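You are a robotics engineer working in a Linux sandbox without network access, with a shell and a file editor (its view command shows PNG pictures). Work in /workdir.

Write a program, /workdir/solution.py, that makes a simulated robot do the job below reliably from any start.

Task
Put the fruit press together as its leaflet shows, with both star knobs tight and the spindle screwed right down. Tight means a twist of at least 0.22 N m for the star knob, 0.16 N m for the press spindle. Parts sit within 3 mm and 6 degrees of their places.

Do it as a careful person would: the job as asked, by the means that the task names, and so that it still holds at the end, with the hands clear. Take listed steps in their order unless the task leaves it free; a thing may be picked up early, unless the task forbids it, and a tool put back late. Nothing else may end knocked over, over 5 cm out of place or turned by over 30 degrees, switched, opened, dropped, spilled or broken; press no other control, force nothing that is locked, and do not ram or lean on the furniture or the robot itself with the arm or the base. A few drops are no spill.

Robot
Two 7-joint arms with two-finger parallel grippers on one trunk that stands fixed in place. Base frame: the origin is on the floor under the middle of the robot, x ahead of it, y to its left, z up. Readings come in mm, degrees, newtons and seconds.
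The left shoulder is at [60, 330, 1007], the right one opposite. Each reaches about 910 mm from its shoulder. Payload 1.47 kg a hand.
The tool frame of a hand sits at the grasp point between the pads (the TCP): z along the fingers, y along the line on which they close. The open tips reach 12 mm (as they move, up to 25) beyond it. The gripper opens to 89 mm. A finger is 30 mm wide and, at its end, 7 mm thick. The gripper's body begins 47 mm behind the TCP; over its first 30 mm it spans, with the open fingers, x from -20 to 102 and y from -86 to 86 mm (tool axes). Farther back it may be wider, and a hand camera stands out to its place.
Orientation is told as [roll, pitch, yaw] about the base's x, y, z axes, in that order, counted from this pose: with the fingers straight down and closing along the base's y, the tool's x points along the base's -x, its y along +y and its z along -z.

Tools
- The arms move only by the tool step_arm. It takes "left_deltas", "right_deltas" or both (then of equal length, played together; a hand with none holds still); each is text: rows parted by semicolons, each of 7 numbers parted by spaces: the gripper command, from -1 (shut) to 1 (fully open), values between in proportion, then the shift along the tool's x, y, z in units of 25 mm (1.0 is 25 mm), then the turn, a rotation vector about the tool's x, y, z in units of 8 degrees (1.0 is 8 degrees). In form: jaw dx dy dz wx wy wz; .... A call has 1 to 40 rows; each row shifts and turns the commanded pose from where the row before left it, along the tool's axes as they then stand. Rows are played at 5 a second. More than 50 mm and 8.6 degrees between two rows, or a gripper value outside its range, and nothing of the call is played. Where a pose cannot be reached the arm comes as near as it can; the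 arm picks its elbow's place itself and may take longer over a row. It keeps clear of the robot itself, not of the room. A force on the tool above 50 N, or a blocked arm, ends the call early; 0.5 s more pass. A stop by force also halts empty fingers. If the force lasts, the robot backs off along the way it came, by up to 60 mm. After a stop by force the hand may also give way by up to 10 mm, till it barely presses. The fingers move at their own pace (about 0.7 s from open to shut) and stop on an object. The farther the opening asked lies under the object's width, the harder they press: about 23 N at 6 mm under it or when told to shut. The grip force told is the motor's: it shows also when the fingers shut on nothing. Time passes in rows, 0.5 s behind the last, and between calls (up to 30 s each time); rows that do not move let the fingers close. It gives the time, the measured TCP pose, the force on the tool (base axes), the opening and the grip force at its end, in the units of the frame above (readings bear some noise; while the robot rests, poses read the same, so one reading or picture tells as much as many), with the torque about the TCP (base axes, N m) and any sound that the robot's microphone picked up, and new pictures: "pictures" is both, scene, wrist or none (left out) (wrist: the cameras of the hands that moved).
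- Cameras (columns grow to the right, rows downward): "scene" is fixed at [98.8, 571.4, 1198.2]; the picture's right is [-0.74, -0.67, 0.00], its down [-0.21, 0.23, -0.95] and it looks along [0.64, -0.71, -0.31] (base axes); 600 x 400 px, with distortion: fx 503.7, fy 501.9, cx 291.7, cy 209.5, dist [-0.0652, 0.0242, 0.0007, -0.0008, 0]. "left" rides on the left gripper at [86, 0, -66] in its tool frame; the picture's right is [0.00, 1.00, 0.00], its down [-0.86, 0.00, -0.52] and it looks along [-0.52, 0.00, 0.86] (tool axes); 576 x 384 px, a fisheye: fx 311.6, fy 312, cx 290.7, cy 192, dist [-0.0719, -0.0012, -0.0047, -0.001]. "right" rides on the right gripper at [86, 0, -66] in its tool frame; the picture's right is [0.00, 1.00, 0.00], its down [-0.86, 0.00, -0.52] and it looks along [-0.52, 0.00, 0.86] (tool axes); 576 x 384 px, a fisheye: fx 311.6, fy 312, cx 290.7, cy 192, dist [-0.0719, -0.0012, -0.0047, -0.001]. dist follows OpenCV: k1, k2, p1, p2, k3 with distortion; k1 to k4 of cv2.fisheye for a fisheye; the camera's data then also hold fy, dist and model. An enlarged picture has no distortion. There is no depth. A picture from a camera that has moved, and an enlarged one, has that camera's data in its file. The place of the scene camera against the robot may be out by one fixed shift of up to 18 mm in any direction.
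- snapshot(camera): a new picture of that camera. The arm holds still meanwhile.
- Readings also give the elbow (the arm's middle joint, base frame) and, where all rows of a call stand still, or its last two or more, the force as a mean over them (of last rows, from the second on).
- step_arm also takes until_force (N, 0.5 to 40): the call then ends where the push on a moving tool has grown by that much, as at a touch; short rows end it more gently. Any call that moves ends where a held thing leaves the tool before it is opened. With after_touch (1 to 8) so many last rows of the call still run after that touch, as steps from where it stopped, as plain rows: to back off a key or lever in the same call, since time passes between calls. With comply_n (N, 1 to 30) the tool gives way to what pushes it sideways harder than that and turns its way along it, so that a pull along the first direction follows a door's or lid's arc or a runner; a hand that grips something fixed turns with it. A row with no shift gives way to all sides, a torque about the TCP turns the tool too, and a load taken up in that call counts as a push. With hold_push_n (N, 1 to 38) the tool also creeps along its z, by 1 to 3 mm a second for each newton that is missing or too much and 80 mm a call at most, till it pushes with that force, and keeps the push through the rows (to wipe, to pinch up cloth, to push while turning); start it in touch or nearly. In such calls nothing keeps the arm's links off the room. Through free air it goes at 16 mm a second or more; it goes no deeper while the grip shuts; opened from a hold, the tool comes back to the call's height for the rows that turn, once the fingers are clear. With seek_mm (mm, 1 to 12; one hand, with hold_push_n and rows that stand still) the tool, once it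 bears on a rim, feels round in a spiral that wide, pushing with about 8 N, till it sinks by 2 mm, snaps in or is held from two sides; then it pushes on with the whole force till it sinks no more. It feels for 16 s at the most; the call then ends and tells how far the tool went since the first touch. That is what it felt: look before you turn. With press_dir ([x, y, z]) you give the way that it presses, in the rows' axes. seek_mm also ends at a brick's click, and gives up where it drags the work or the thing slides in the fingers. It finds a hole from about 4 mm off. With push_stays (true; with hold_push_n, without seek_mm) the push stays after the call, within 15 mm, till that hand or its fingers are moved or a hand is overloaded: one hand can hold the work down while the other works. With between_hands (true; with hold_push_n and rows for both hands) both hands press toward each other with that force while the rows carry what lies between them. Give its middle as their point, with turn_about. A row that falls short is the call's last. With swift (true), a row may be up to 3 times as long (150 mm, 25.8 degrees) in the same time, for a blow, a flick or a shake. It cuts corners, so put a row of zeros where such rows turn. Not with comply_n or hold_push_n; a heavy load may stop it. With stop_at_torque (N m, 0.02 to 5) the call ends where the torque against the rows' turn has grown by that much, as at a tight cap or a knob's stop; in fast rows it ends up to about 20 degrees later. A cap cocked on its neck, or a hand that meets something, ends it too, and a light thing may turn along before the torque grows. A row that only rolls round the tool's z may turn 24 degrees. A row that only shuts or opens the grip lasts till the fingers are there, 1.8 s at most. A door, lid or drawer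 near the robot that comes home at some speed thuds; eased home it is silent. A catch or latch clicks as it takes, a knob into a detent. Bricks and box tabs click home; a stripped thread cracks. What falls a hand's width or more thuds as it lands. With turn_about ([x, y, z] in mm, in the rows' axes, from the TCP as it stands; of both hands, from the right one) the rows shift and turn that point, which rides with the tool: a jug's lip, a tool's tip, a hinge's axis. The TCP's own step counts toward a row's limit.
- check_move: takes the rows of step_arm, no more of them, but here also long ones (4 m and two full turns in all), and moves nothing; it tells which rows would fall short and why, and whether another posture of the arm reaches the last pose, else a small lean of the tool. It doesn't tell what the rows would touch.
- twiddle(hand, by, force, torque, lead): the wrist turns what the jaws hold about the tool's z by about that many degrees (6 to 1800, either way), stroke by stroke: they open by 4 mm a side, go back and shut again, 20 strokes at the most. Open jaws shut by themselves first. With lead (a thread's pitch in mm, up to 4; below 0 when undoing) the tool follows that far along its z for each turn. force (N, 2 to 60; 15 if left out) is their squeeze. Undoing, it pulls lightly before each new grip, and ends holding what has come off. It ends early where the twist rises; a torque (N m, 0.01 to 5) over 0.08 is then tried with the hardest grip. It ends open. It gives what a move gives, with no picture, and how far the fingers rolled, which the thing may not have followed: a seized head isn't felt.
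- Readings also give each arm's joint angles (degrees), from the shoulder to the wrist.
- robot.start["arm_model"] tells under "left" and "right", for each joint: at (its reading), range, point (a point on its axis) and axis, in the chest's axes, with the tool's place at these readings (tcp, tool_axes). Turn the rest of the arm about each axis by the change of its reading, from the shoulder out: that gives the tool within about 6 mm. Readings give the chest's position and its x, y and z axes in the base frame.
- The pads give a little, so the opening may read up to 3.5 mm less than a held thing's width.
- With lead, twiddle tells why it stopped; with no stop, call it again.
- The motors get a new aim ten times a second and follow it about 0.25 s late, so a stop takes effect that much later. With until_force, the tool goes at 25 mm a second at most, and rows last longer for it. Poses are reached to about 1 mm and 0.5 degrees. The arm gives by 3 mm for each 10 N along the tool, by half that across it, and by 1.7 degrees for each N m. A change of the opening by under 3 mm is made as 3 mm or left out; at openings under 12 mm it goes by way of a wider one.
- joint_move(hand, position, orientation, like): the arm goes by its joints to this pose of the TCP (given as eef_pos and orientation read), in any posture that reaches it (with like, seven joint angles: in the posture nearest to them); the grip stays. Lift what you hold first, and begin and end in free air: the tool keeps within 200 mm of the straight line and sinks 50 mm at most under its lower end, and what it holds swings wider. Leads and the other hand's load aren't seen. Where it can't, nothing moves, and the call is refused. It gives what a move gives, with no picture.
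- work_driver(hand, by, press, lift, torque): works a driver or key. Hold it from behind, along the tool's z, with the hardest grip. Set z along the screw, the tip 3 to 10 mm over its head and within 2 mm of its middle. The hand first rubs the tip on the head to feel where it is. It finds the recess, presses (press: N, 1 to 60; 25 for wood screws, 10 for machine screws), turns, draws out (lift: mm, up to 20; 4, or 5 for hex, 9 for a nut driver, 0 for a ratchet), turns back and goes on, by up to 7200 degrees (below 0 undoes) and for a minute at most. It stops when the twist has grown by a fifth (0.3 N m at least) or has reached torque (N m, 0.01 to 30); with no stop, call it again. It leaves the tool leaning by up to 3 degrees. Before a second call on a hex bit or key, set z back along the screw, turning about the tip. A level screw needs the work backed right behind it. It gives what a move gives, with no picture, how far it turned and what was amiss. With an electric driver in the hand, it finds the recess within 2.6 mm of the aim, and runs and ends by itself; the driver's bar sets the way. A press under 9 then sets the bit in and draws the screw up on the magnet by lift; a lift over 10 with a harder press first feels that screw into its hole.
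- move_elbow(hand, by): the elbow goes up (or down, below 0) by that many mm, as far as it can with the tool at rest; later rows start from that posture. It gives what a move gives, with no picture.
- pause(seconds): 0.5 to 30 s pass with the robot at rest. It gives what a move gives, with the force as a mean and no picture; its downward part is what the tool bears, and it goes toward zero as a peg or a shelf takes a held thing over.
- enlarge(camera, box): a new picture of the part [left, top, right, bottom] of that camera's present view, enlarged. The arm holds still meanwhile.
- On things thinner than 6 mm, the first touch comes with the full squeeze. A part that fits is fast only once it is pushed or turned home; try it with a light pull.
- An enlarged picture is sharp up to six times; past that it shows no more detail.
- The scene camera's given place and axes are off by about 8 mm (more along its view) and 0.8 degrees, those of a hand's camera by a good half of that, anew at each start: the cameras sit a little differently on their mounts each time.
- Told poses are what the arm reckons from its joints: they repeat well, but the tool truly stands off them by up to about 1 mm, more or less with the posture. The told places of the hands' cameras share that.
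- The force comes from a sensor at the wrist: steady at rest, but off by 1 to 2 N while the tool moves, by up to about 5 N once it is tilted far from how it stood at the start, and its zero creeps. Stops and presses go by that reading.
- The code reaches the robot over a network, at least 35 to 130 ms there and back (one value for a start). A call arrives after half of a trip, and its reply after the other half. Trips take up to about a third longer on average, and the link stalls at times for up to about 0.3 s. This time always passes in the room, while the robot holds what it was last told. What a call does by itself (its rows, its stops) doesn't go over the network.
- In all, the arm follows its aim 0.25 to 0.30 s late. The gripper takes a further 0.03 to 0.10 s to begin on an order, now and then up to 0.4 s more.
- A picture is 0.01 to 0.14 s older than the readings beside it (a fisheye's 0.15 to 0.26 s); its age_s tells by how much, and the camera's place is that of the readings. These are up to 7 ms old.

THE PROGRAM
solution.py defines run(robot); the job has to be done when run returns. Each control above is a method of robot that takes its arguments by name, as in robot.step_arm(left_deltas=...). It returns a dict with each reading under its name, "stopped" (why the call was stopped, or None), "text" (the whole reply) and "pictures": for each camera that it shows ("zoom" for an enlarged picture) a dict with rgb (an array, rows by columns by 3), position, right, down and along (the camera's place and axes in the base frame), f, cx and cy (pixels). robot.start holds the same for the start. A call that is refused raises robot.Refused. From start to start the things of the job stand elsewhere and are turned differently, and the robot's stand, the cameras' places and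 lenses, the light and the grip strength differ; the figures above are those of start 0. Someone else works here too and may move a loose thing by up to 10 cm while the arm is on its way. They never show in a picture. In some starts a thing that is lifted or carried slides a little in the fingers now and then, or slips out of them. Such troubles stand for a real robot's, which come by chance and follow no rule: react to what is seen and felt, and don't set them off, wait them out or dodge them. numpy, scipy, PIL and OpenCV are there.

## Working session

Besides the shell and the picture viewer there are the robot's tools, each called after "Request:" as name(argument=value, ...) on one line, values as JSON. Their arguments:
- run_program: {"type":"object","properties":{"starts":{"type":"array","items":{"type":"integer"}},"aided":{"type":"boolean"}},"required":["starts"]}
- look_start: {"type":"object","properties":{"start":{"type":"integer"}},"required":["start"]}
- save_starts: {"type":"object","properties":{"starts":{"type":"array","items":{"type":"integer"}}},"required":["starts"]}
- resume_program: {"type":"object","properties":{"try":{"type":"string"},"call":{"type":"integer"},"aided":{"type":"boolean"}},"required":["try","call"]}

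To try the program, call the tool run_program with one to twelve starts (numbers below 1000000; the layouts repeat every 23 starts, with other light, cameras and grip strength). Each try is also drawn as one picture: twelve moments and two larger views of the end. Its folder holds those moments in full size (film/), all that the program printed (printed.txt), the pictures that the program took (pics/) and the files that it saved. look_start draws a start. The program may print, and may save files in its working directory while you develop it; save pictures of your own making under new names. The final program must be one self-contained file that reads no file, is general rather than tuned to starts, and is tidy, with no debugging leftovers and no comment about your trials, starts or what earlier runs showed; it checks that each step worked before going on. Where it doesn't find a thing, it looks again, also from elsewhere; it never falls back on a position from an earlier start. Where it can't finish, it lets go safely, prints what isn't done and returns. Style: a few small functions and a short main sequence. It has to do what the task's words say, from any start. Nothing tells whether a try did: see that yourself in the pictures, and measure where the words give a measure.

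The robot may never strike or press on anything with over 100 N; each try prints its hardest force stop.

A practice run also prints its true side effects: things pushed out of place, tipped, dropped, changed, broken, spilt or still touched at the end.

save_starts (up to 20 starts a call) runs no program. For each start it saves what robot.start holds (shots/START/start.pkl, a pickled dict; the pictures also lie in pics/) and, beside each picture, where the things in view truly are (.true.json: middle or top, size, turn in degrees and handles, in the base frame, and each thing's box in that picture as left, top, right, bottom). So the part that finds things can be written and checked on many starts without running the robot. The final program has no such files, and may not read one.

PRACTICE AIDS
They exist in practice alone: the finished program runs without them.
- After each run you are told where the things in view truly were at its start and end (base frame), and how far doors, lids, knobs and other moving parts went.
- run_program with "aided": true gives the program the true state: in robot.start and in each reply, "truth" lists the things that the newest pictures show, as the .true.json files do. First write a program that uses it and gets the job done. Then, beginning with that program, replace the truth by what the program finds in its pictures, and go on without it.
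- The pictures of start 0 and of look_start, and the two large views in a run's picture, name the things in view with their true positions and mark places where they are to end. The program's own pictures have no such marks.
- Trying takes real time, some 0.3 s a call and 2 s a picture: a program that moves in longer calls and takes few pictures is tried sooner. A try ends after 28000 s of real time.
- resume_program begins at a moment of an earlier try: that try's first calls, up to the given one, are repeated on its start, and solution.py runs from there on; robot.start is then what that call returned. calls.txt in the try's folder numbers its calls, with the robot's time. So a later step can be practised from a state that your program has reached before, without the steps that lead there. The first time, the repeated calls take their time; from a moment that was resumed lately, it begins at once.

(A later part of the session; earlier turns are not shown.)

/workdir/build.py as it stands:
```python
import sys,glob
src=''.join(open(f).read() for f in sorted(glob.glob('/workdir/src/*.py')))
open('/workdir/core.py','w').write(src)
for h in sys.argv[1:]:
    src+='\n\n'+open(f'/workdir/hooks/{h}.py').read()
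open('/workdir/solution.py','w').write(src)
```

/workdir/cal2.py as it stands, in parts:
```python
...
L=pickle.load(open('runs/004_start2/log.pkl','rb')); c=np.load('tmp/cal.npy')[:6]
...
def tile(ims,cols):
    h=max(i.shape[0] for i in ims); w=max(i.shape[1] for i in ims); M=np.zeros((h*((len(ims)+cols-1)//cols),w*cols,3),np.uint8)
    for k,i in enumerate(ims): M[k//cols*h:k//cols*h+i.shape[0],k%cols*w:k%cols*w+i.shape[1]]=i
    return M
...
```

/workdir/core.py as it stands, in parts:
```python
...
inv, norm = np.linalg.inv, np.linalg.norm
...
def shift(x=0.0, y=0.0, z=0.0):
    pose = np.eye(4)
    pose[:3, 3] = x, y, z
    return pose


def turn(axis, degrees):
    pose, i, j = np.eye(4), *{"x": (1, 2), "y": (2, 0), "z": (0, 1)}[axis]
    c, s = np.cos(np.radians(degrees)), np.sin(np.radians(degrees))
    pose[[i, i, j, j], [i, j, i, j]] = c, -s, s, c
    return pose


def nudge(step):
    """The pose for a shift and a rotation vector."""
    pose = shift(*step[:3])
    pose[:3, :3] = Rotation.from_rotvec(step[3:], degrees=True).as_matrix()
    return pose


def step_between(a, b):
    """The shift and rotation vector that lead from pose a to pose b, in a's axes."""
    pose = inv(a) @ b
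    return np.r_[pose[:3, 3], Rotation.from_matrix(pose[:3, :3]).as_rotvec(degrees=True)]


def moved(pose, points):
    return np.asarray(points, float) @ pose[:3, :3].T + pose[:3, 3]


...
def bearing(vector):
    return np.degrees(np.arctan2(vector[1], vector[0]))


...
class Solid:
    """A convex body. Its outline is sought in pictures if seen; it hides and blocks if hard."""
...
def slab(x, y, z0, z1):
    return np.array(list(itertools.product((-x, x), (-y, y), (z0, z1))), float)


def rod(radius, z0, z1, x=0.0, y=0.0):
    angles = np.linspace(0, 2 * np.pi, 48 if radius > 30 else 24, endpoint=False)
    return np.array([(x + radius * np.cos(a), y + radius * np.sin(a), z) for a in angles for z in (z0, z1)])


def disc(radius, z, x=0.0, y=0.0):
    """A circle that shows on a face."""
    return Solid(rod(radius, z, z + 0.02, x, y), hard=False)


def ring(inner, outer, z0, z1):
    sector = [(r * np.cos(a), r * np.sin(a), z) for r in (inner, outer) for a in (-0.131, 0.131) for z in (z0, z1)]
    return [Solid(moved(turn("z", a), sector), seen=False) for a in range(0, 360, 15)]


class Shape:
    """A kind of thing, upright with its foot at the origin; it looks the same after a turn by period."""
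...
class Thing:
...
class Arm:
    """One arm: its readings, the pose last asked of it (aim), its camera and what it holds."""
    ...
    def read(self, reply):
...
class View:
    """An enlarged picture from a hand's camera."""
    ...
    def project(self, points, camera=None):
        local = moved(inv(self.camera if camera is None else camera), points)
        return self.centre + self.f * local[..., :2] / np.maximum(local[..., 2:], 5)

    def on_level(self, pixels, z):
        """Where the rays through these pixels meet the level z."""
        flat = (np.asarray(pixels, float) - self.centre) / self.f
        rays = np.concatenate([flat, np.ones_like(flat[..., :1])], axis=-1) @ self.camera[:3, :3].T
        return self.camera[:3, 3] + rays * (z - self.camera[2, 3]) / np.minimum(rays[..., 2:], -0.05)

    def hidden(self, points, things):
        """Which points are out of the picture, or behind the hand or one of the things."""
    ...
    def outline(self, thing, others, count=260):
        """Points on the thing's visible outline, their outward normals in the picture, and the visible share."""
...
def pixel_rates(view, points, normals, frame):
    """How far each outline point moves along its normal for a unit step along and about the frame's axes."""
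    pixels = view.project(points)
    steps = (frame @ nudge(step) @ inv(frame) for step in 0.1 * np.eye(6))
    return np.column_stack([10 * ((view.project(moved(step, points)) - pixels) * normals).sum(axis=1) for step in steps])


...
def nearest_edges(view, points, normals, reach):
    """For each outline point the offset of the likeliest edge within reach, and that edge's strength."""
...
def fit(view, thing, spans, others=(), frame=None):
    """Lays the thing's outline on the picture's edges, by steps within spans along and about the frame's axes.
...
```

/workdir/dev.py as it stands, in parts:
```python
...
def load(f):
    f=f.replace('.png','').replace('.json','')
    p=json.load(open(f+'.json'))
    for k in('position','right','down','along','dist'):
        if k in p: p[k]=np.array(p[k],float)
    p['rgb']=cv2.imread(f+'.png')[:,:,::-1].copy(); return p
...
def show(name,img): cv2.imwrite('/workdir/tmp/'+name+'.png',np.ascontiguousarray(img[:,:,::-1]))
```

View /workdir/tmp/m.png

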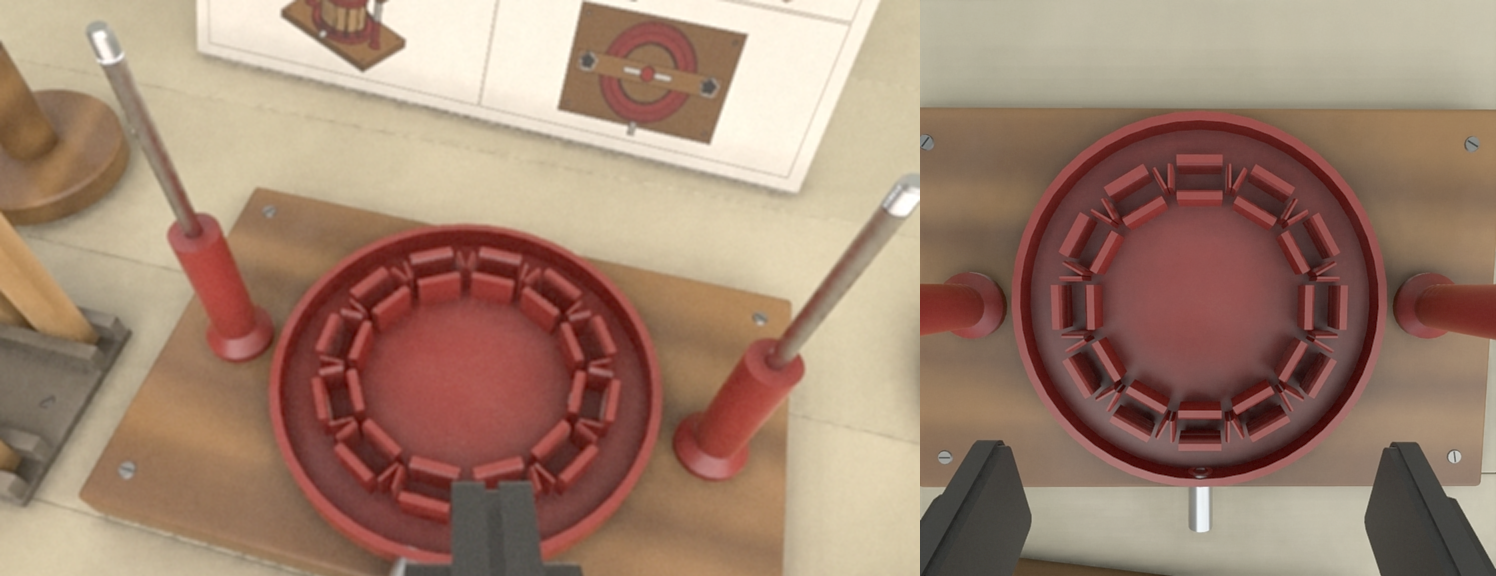

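```bash
cd /workdir; python3 build.py; cat > ba.py <<'E'
"""offline: fits shape dimensions, thing poses and camera mounts to many views"""
from core import *
import pickle, dev, time, scipy.sparse as sp, scipy.sparse.linalg as spl
from cal2 import tile
class FA: pass
def mkview(l,mount=None):
    a=FA(); a.side=l['hand']; a.load=None; Arm.read(a,l['read']); a.mount=np.eye(4) if mount is None else mount; return View(l['pic'],a)
def draw(v,things,others=(),box=None,scale=1):
    im=np.ascontiguousarray(cv2.resize((255*(v.rgb/255.)**.75).astype(np.uint8),None,fx=scale,fy=scale,interpolation=cv2.INTER_CUBIC))
    for t in things:
        P,N,s=v.outline(t,[o for o in others if o is not t],count=120)
        for u in (v.project(P)+.5)*scale-.5: cv2.circle(im,(int(u[0]*16),int(u[1]*16)),14,(0,255,0),-1,cv2.LINE_AA,4)
    return im
def crop(v,things,others=(),size=400,margin=1.15):
    u=np.vstack([v.project(moved(t.pose,t.shape.points)) for t in things]); c=(u.min(0)+u.max(0))/2; h=min(np.ptp(u,axis=0).max()/2*margin+4,288)
    s=size/2/h; im=draw(v,things,others,scale=s); c=c*s
    return cv2.warpAffine(im,np.array([[1,0,round(size/2-c[0])],[0,1,round(size/2-c[1])]],float),(size,size))
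def tagged(v,thing,others,step=3.):
    """outline points as (solid, i, j, t)"""
    out=[]
    for k,s in enumerate(thing.shape.solids):
        if not s.seen: continue
        C=moved(thing.pose,s.corners); U=v.project(C); idx=cv2.convexHull(U.astype(np.float32),returnPoints=False)[:,0]
        acc=0
        for i,j in zip(idx,np.roll(idx,-1)):
            d=U[j]-U[i]; L=norm(d)
            if L<1e-6 or L>3000: continue
            for m in np.arange(-acc%step,L,step): out.append((k,i,j,m/L,d[1]/L,-d[0]/L))
            acc+=L
    out=np.array(out); P=pts(thing.shape,out); W=moved(thing.pose,P)
    ok=~v.hidden(W,[thing,*others])
    return out[ok]
def pts(shape,tags):
    off=np.cumsum([0]+[len(s.corners) for s in shape.solids]); C=np.vstack([s.corners for s in shape.solids])
    k=off[tags[:,0].astype(int)]; a=C[k+tags[:,1].astype(int)]; b=C[k+tags[:,2].astype(int)]
    return a+tags[:,3:4]*(b-a)
def bundle(make,dims,obs,poses,pose_sig,mounts,mount_sig,view_sig=(.6,.6,.6,.06,.06,.06),dim_sig=3.,rounds=(3,2,2,1.5,1.5),verbose=True):
    """obs: list of (view, posekey, mountkey, others)"""
    names=list(dims); th=np.array([dims[n] for n in names],float); th0=th.copy(); n=len(th)
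    pk=list(poses); mk=list(mounts); X=np.zeros(6*(len(pk)+len(mk)+len(obs)))
    sig=np.r_[np.full(n,dim_sig),np.tile(pose_sig,len(pk)),np.tile(mount_sig,len(mk)),np.tile(view_sig,len(obs))]+1e-6
    def state(i):
        v,p,m,_=obs[i]; a=6*pk.index(p); b=6*(len(pk)+mk.index(m)); c=6*(len(pk)+len(mk)+i); return a,b,c
    for reach in rounds:
        shape=make(**dict(zip(names,th))); shapes=[make(**dict(zip(names,th+.1*e))) for e in np.eye(n)]
        rows=[];rhs=[];W=[]
        for i,(v,p,m,others) in enumerate(obs):
            a,b,c=state(i); T=poses[p]@nudge(X[a:a+6]); v.arm.mount=mounts[m]@nudge(X[b:b+6])@nudge(X[c:c+6])
            tags=tagged(v,Thing(shape,T),others)
            if len(tags)<10: continue
            N=tags[:,4:6]; Lp=pts(shape,tags); P=moved(T,Lp); u=v.project(P)
            off,st=nearest_edges(v,P,N,reach)
            J=np.zeros((len(P),len(sig)))
            for k in range(n): J[:,k]=10*((v.project(moved(T,pts(shapes[k],tags)))-u)*N).sum(1)
            J[:,n+a:n+a+6]=pixel_rates(v,P,N,T); Jc=-pixel_rates(v,P,N,v.camera); J[:,n+b:n+b+6]=Jc; J[:,n+c:n+c+6]=Jc
            rows.append(sp.csr_matrix(J)); rhs.append(off); W.append(st**2)
        J=sp.vstack(rows); r=np.concatenate(rhs); W=np.concatenate(W); cur=np.r_[th-th0,X]; d=np.zeros(len(sig))
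        for _ in range(6):
            w=W/(1+((r-J@d)/.7)**2)
            H=(J.T@J.multiply(w[:,None])).toarray()+np.diag(1/sig**2); d=np.linalg.solve(H,J.T@(w*r)-cur/sig**2)
        th+=d[:n]; X+=d[n:]
        if verbose: print(reach,'med',np.median(abs(r-J@d)).round(2),'inl',(abs(r-J@d)<1).mean().round(2))
    sd=np.sqrt(np.diag(np.linalg.inv(H)))
    if verbose: print({k:f'{t:.2f}±{s:.2f}' for k,t,s in zip(names,th,sd)})
    for i,(v,p,m,_) in enumerate(obs):
        a,b,c=state(i); v.arm.mount=mounts[m]@nudge(X[b:b+6])@nudge(X[c:c+6])
    return (make(**dict(zip(names,th))),{p:poses[p]@nudge(X[6*i:6*i+6]) for i,p in enumerate(pk)},
            {m:mounts[m]@nudge(X[6*(len(pk)+i):][:6]) for i,m in enumerate(mk)},X[6*(len(pk)+len(mk)):].reshape(-1,6))
E
cat > ba_base.py <<'E'
from ba import *
def make(hx,hy,z0,z1,ro,rz,ri,rb,sx,sy,sz,sr,py,fr,fz,pr,pt,rr,rt):
    return Shape('base',180,[Solid(slab(hx,hy,z0,z1)),Solid(np.vstack([rod(ro,rz-.01,rz),rod(rb,z1+.3,z1+.4)]),hard=False),disc(ri,rz),*ring(ri+.5,ro-.5,z1,rz-.3),
      Solid(rod(66,z1,40),seen=False),*(disc(sr,sz,x,y) for x in(-sx,sx) for y in(-sy,sy)),
      *(Solid(rod(r,a,b,y=y)) for y in(-py,py) for r,a,b in((fr,z1+.2,fz),(pr,fz+5,pt),(rr,pt+.3,rt)))],spacing=20)
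dims=dict(hx=100,hy=153,z0=4,z1=19.5,ro=92,rz=38,ri=88,rb=92,sx=82,sy=138,sz=21,sr=4,py=118,fr=17,fz=23,pr=11,pt=100,rr=4,rt=191)
obs=[];poses={};mounts={}
sh=make(**dims)
for s in (0,1,2,3,4,5,6):
    if s==2: L=pickle.load(open('runs/004_start2/log.pkl','rb')); log=L[:7]; yc=-100
    else: D=pickle.load(open(f'runs/010_start{s}/log.pkl','rb')); yc=D['yc']; log=[D['log'][i] for i in(2,3,4,5,6,9,10,11,12,13)]
    T=shift(725,yc,740); poses[s]=T
    for side in('left','right'):
        V=[mkview(l) for l in log if l['hand']==side]
        if not V: continue
        # per-view fit then mount
        Q=np.array([(x,y,z) for x in(-90,90) for y in(-130,130) for z in(20,120)],float); U=[]
        for v in V:
            t=Thing(sh,T); t.pose=fit(v,t,[14,14,0,0,0,2]).pose; t.pose=fit(v,t,[3,3,9,1,1,.5]).pose; m=fit(v,t,[2,2,3,.5,.5,.5]); U.append(v.project(moved(m.pose,Q)))
        f=lambda x:np.concatenate([(v.project(moved(T,Q),v.told@nudge(x))-u).ravel() for v,u in zip(V,U)])
        r=least_squares(f,np.zeros(6),loss='soft_l1'); mounts[s,side]=nudge(r.x); print(s,side,r.x,np.abs(r.fun).mean().round(2))
        obs+=[(v,s,(s,side),[]) for v in V]
shape,poses,mounts,dv=bundle(make,dims,obs,poses,[1,1,.01,.01,.01,.1],mounts,[5,5,5,1,1,1])
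for k in poses: print(k,poses[k][:3,3],bearing(poses[k][:,0]).round(2))
for k in mounts: print(k,step_between(np.eye(4),mounts[k]))
print(dv.std(0))
pickle.dump(mounts,open('tmp/mounts.pkl','wb'))
dev.show('m',tile([draw(obs[i][0],[Thing(shape,poses[obs[i][1]])],scale=1.3) for i in(3,21)],2))
E
time python3 ba_base.py
```

```text
0 left [ 1.82 -3.67 -0.77 -0.69 -0.05  0.51] 1.65
0 right [-1.12 -2.54  3.03 -0.4   0.14  0.38] 0.82
1 left [ 1.53  3.91 -6.29  0.13 -0.16  0.61] 1.39
1 right [-0.15  1.59 -2.34 -0.09  0.14  0.11] 0.86
2 right [ 4.22 -4.62 -4.3  -0.14  0.15 -0.27] 1.48
3 left [ 0.75 -1.36 -5.98 -0.13 -0.36  0.15] 0.72
3 right [-5.31 -4.    4.4  -0.48  0.32 -0.03] 0.73
4 left [ 1.68 -2.31 -8.02 -0.47 -0.23 -0.42] 1.16
4 right [-2.14  0.28  1.07 -0.58  0.54 -0.27] 0.75
5 left [  6.87  -1.91 -11.4   -0.29  -0.52   0.79] 1.03
5 right [-0.84  2.7   1.45 -0.04 -0.01  0.12] 0.8
6 left [-0.36  1.79  4.07 -0.41 -0.37  0.27] 1.07
6 right [-4.8   2.35  2.75  0.28  0.27  0.16] 0.47
3 med 0.23 inl 0.85
2 med 0.23 inl 0.91
2 med 0.25 inl 0.91
1.5 med 0.25 inl 0.91
1.5 med 0.25 inl 0.91
{'hx': '99.59±0.11', 'hy': '154.73±0.17', 'z0': '1.40±0.35', 'z1': '20.21±0.31', 'ro': '91.26±0.10', 'rz': '39.72±0.30', 'ri': '86.74±0.10', 'rb': '90.50±0.11', 'sx': '82.15±0.11', 'sy': '138.24±0.17', 'sz': '21.97±0.34', 'sr': '3.80±0.03', 'py': '118.15±0.13', 'fr': '16.67±0.03', 'fz': '28.53±0.32', 'pr': '10.79±0.02', 'pt': '99.73±0.28', 'rr': '3.80±0.01', 'rt': '190.47±0.28'}
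0 [ 725.99 -200.32  740.  ] 0.05
1 [ 725.65 -101.2   740.  ] -0.02
2 [724.52 -98.76 740.  ] 0.07
3 [ 725.64 -150.19  740.  ] -0.01
4 [724.48 -51.09 740.  ] -0.02
5 [ 724.97 -200.28  740.  ] 0.04
6 [ 725.46 -100.58  740.  ] 0.0
(0, 'left') [-0.98 -2.53  0.08 -0.2   0.36  0.52]
(0, 'right') [-0.52 -1.96  4.35 -0.15  0.1   0.35]
(1, 'left') [ 0.31  3.08 -5.45  0.22  0.15  0.63]
(1, 'right') [ 0.88  2.31 -1.33  0.08  0.17  0.09]
(2, 'right') [ 2.59 -3.92 -3.65  0.02  0.25 -0.37]
(3, 'left') [-0.38 -1.39 -4.65  0.01 -0.16  0.13]
(3, 'right') [-5.37 -4.33  5.31 -0.43  0.4  -0.04]
(4, 'left') [ 1.17 -1.72 -6.39 -0.32 -0.02 -0.27]
(4, 'right') [ 0.97  0.94  2.47 -0.5   0.15 -0.41]
(5, 'left') [  4.6   -0.79 -10.16   0.08  -0.11   0.67]
(5, 'right') [-0.94  3.96  2.52  0.2   0.09  0.02]
(6, 'left') [-1.78  3.07  4.86 -0.02 -0.07  0.32]
(6, 'right') [-4.12  3.06  3.65  0.47  0.28  0.16]
[0.52 0.41 0.41 0.04 0.03 0.05]
real	0m29.339s
user	0m41.131s
sys	0m1.123s
```

```bash
cd /workdir; cat > ba_f.py <<'E'
from ba import *
mounts=pickle.load(open('tmp/mounts.pkl','rb'))
ims=[]
for s in (0,1,3,4,5,6):
    D=pickle.load(open(f'runs/010_start{s}/log.pkl','rb'))
    for i,side in((0,'right'),(7,'left')):
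        v=mkview(D['log'][i],mounts[s,side]); T=v.arm.pose
        Y,Z=np.meshgrid(np.arange(-20,20,.2),np.arange(30,-2,-.2))
        u=v.project(moved(T,np.stack([np.full(Y.size,12.),Y.ravel(),Z.ravel()],1))).reshape(*Y.shape,2).astype(np.float32)
        im=cv2.remap(v.rgb,u[...,0],u[...,1],cv2.INTER_CUBIC); g=im.mean(2); m=g<(g[:8].mean()+g[-40:,80:120].mean())/2
        top=30-.2*np.mean([np.argmax(m[:,c]) for c in (*range(74,80),*range(121,127))]); r=int((30-top+3)/.2); c=np.flatnonzero(m[r])
        print(s,side,round(top,2),round((c[0]+c[-1])/2*.2-20,2),round((c[-1]-c[0])*.2,2),v.arm.width)
        ims.append(im)
dev.show('m',tile(ims,6))
E
python3 ba_f.py
```

```text
0 right 27.55 1.0 12.4 0.0
0 left 28.83 0.0 12.4 0.0
1 right 26.8 0.2 12.8 0.0
1 left 28.3 0.0 12.4 0.0
3 right 27.4 0.4 12.4 0.0
3 left 27.9 -0.3 12.6 0.0
4 right 25.4 0.4 12.4 0.0
4 left 25.1 -0.5 12.2 0.0
5 right 26.63 0.7 13.4 0.0
5 left 27.2 0.2 12.4 0.0
6 right 27.42 0.5 12.6 0.0
6 left 27.4 0.0 12.8 0.0
```

```bash
cd /workdir; cat > t3.py <<'E'
import pickle,dev,numpy as np,cv2
from cal2 import tile
L=pickle.load(open('runs/004_start2/log.pkl','rb'))
g=lambda im:(255*(im/255.)**.7).astype(np.uint8)
dev.show('m',tile([cv2.resize(g(L[i]['pic']['rgb']),(384,384),interpolation=cv2.INTER_AREA) for i in (7,8,9,10,12,13,14,15)],4))
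E
python3 t3.py
```

```text
(no output)
```

View /workdir/tmp/m.png

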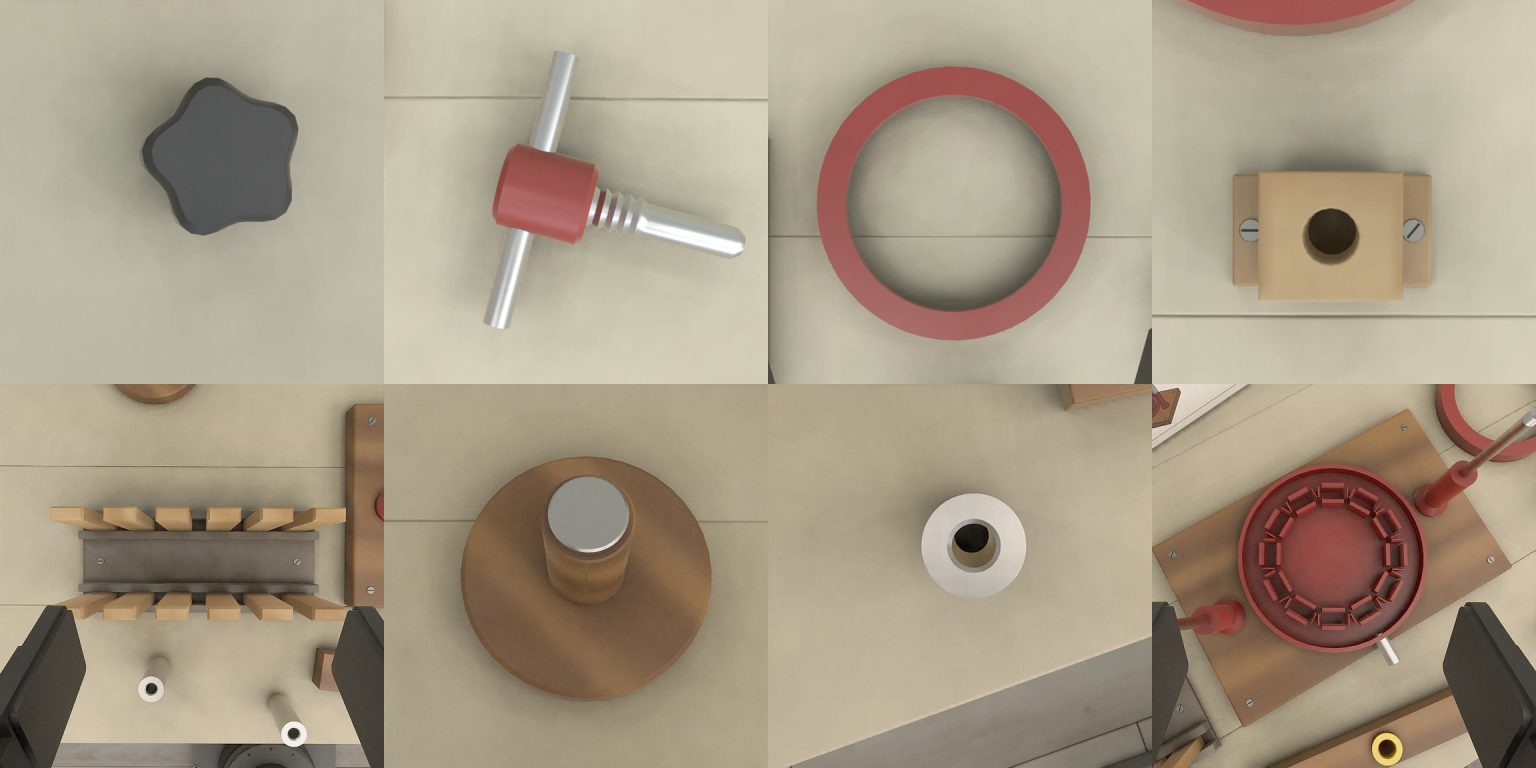

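```bash
cd /workdir; cat > data.py <<'E'
from ba import *
MOUNTS=pickle.load(open('tmp/mounts.pkl','rb'))
def get(s):
    D=pickle.load(open(f'runs/010_start{s}/log.pkl','rb'))
    V=[mkview(l,MOUNTS[s,l['hand']]) for l in D['log']]
    return D,V,[V[i] for i in(0,1,2,7,8,9)]
E
cat > t4.py <<'E'
from data import *
from collections import defaultdict
S=defaultdict(list)
def circle(r,z,n=12): return rod(r,z,z)[::2][::max(1,(48 if r>30 else 24)//n)]
for s in(0,1,3,4,5,6):
    D,V,sv=get(s); yc=D['yc']
    for v in V:
        G=np.array([(x,y,740) for x in range(490,900,15) for y in range(-700,520,15)],float); G=G[~v.hidden(G,[])]
        u=v.project(G).astype(int); img=np.log(cv2.GaussianBlur(v.rgb.astype(np.float32),(0,0),1)+4)
        px=img[u[:,1],u[:,0]]
        lum=px.mean(1); tab=np.median(px[(lum>np.percentile(lum,55))&(lum<np.percentile(lum,80))],axis=0)
        d=img-tab; F=np.dstack([d.mean(2),d[...,0]-d[...,1],d[...,1]-d[...,2]])
        def add(n,P):
            P=np.array(P,float); P=P[~v.hidden(P,[])]; u=v.project(P).round().astype(int); S[n,v in sv]+=list(F[u[:,1],u[:,0]])
        add('table',[(x,y,740) for x in(500,700,900) for y in(-700,520)]+[(650,-650,740),(780,440,740)])
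        add('dish',circle(30,24)+(725,yc,740)); add('dishgap',circle(78,24)+(725,yc,740)); add('board',[(725+x,yc+y,760) for x in(-70,70) for y in(-100,100)])
        add('rack',[(670,yc+305+y,746) for y in(-60,-30,0,30,60)])
        for t in D['truth']:
            c=np.array(t['centre']); c0=np.array([c[0],c[1],740]); n=t['name']
            if n=='basket stave': add('stave',[c+(0,0,50),c+(0,0,30)])
            if n=='basket hoop': add('hoop',circle(63,18)+c0)
            if n=='pressing plate': add('plate',circle(38,15)+c0); add('cap',circle(5,85,4)+c0)
            if n=='press crossbeam': add('nut',circle(11.5,28)+c0); add('beam',moved(shift(*c0)@turn('z',t['yaw']),[(x,0,22) for x in(-90,-50,50,90)]))
            if n=='spacer sleeve': add('slring',circle(8.3,60)+c0); add('slbore',[c0+(0,0,58)]); add('slbody',[c0+(0,0,z) for z in(5,15,25)])
for k in sorted(S):
    if k[1]: a=np.array(S[k]); print(k[0].ljust(8),len(a),*(np.percentile(a[:,i],[10,50,90]) for i in range(3)))
E
python3 t4.py; cat > t5.py <<'E'
from data import *
D,V,sv=get(4)
dev.show('m',np.hstack([V[2].rgb,V[5].rgb,cv2.imread('shots/4/pics/000_right.png')[:,:,::-1].repeat(3,0)[::2][:, 100:400]]))
E
python3 t5.py
```

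```text
beam     74 [-0.62 -0.48 -0.35] [0.21 0.23 0.26] [0.08 0.13 0.2 ]
board    87 [-0.86 -0.68 -0.46] [0.24 0.26 0.28] [0.13 0.17 0.22]
cap      71 [-0.29 -0.13  0.09] [-0.1  -0.08 -0.08] [-0.21 -0.14 -0.13]
dish     256 [-1.11 -0.9  -0.79] [0.64 0.77 0.89] [-0.13 -0.11 -0.08]
dishgap  257 [-1.59 -1.2  -0.87] [0.39 0.72 0.97] [-0.15 -0.11 -0.06]
hoop     211 [-0.91 -0.82 -0.72] [0.8  0.85 0.9 ] [-0.12 -0.1  -0.08]
nut      212 [-0.73 -0.22 -0.1 ] [0.17 0.19 0.22] [0.64 0.7  0.79]
plate    263 [-0.95 -0.79 -0.56] [0.22 0.26 0.28] [0.11 0.2  0.26]
rack     113 [-1.05 -0.94 -0.83] [0.03 0.04 0.06] [-0.05 -0.04 -0.02]
slbody   64 [-0.63 -0.36 -0.27] [-0.02  0.01  0.06] [-0.06  0.02  0.05]
slbore   18 [-2.57 -1.83 -1.35] [-0.08 -0.    0.05] [-0.11 -0.06  0.01]
slring   217 [-0.31  0.02  0.42] [-0.09 -0.05 -0.02] [-0.17 -0.15 -0.11]
stave    408 [-0.57 -0.21 -0.1 ] [0.16 0.2  0.25] [0.19 0.22 0.3 ]
table    108 [-0.01  0.06  0.14] [-0.01 -0.01  0.  ] [-0.09 -0.01  0.01]
```

View /workdir/shots/4/pics/000_scene.png

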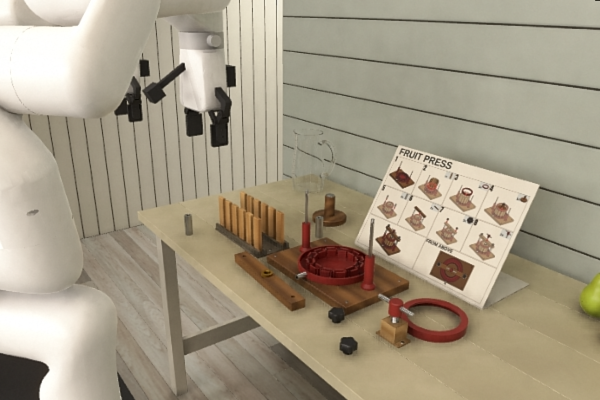

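```bash
cd /workdir; cat > t5.py <<'E'
from data import *
D,V,sv=get(4)
print(V[2].on_level([(172,157),(460,158)],742))
sc=dev.load('shots/4/pics/000_scene')
for u in((348,251),(481,307),(399,146),(540,185)):
    d=dev.ray(sc,u); print(u,dev.onz(sc,u,742))
a=V[2].on_level([(172,157),(460,158)],742)
for u,y in(((399,146),a[0,1]),((540,185),a[1,1])):
    d=dev.ray(sc,u); print(sc['position']+d*(y-sc['position'][1])/d[1])
E
python3 t5.py
```

```text
[[ 884.09   48.06  742.  ]
 [ 885.2  -369.15  742.  ]]
(348, 251) [811.69 -31.42 742.  ]
(481, 307) [ 856.77 -401.27  742.  ]
(399, 146) [1718.56  620.52  742.  ]
(540, 185) [1716.51  -48.58  742.  ]
[1067.72   48.06  967.52]
[1075.31 -369.15  964.44]
```

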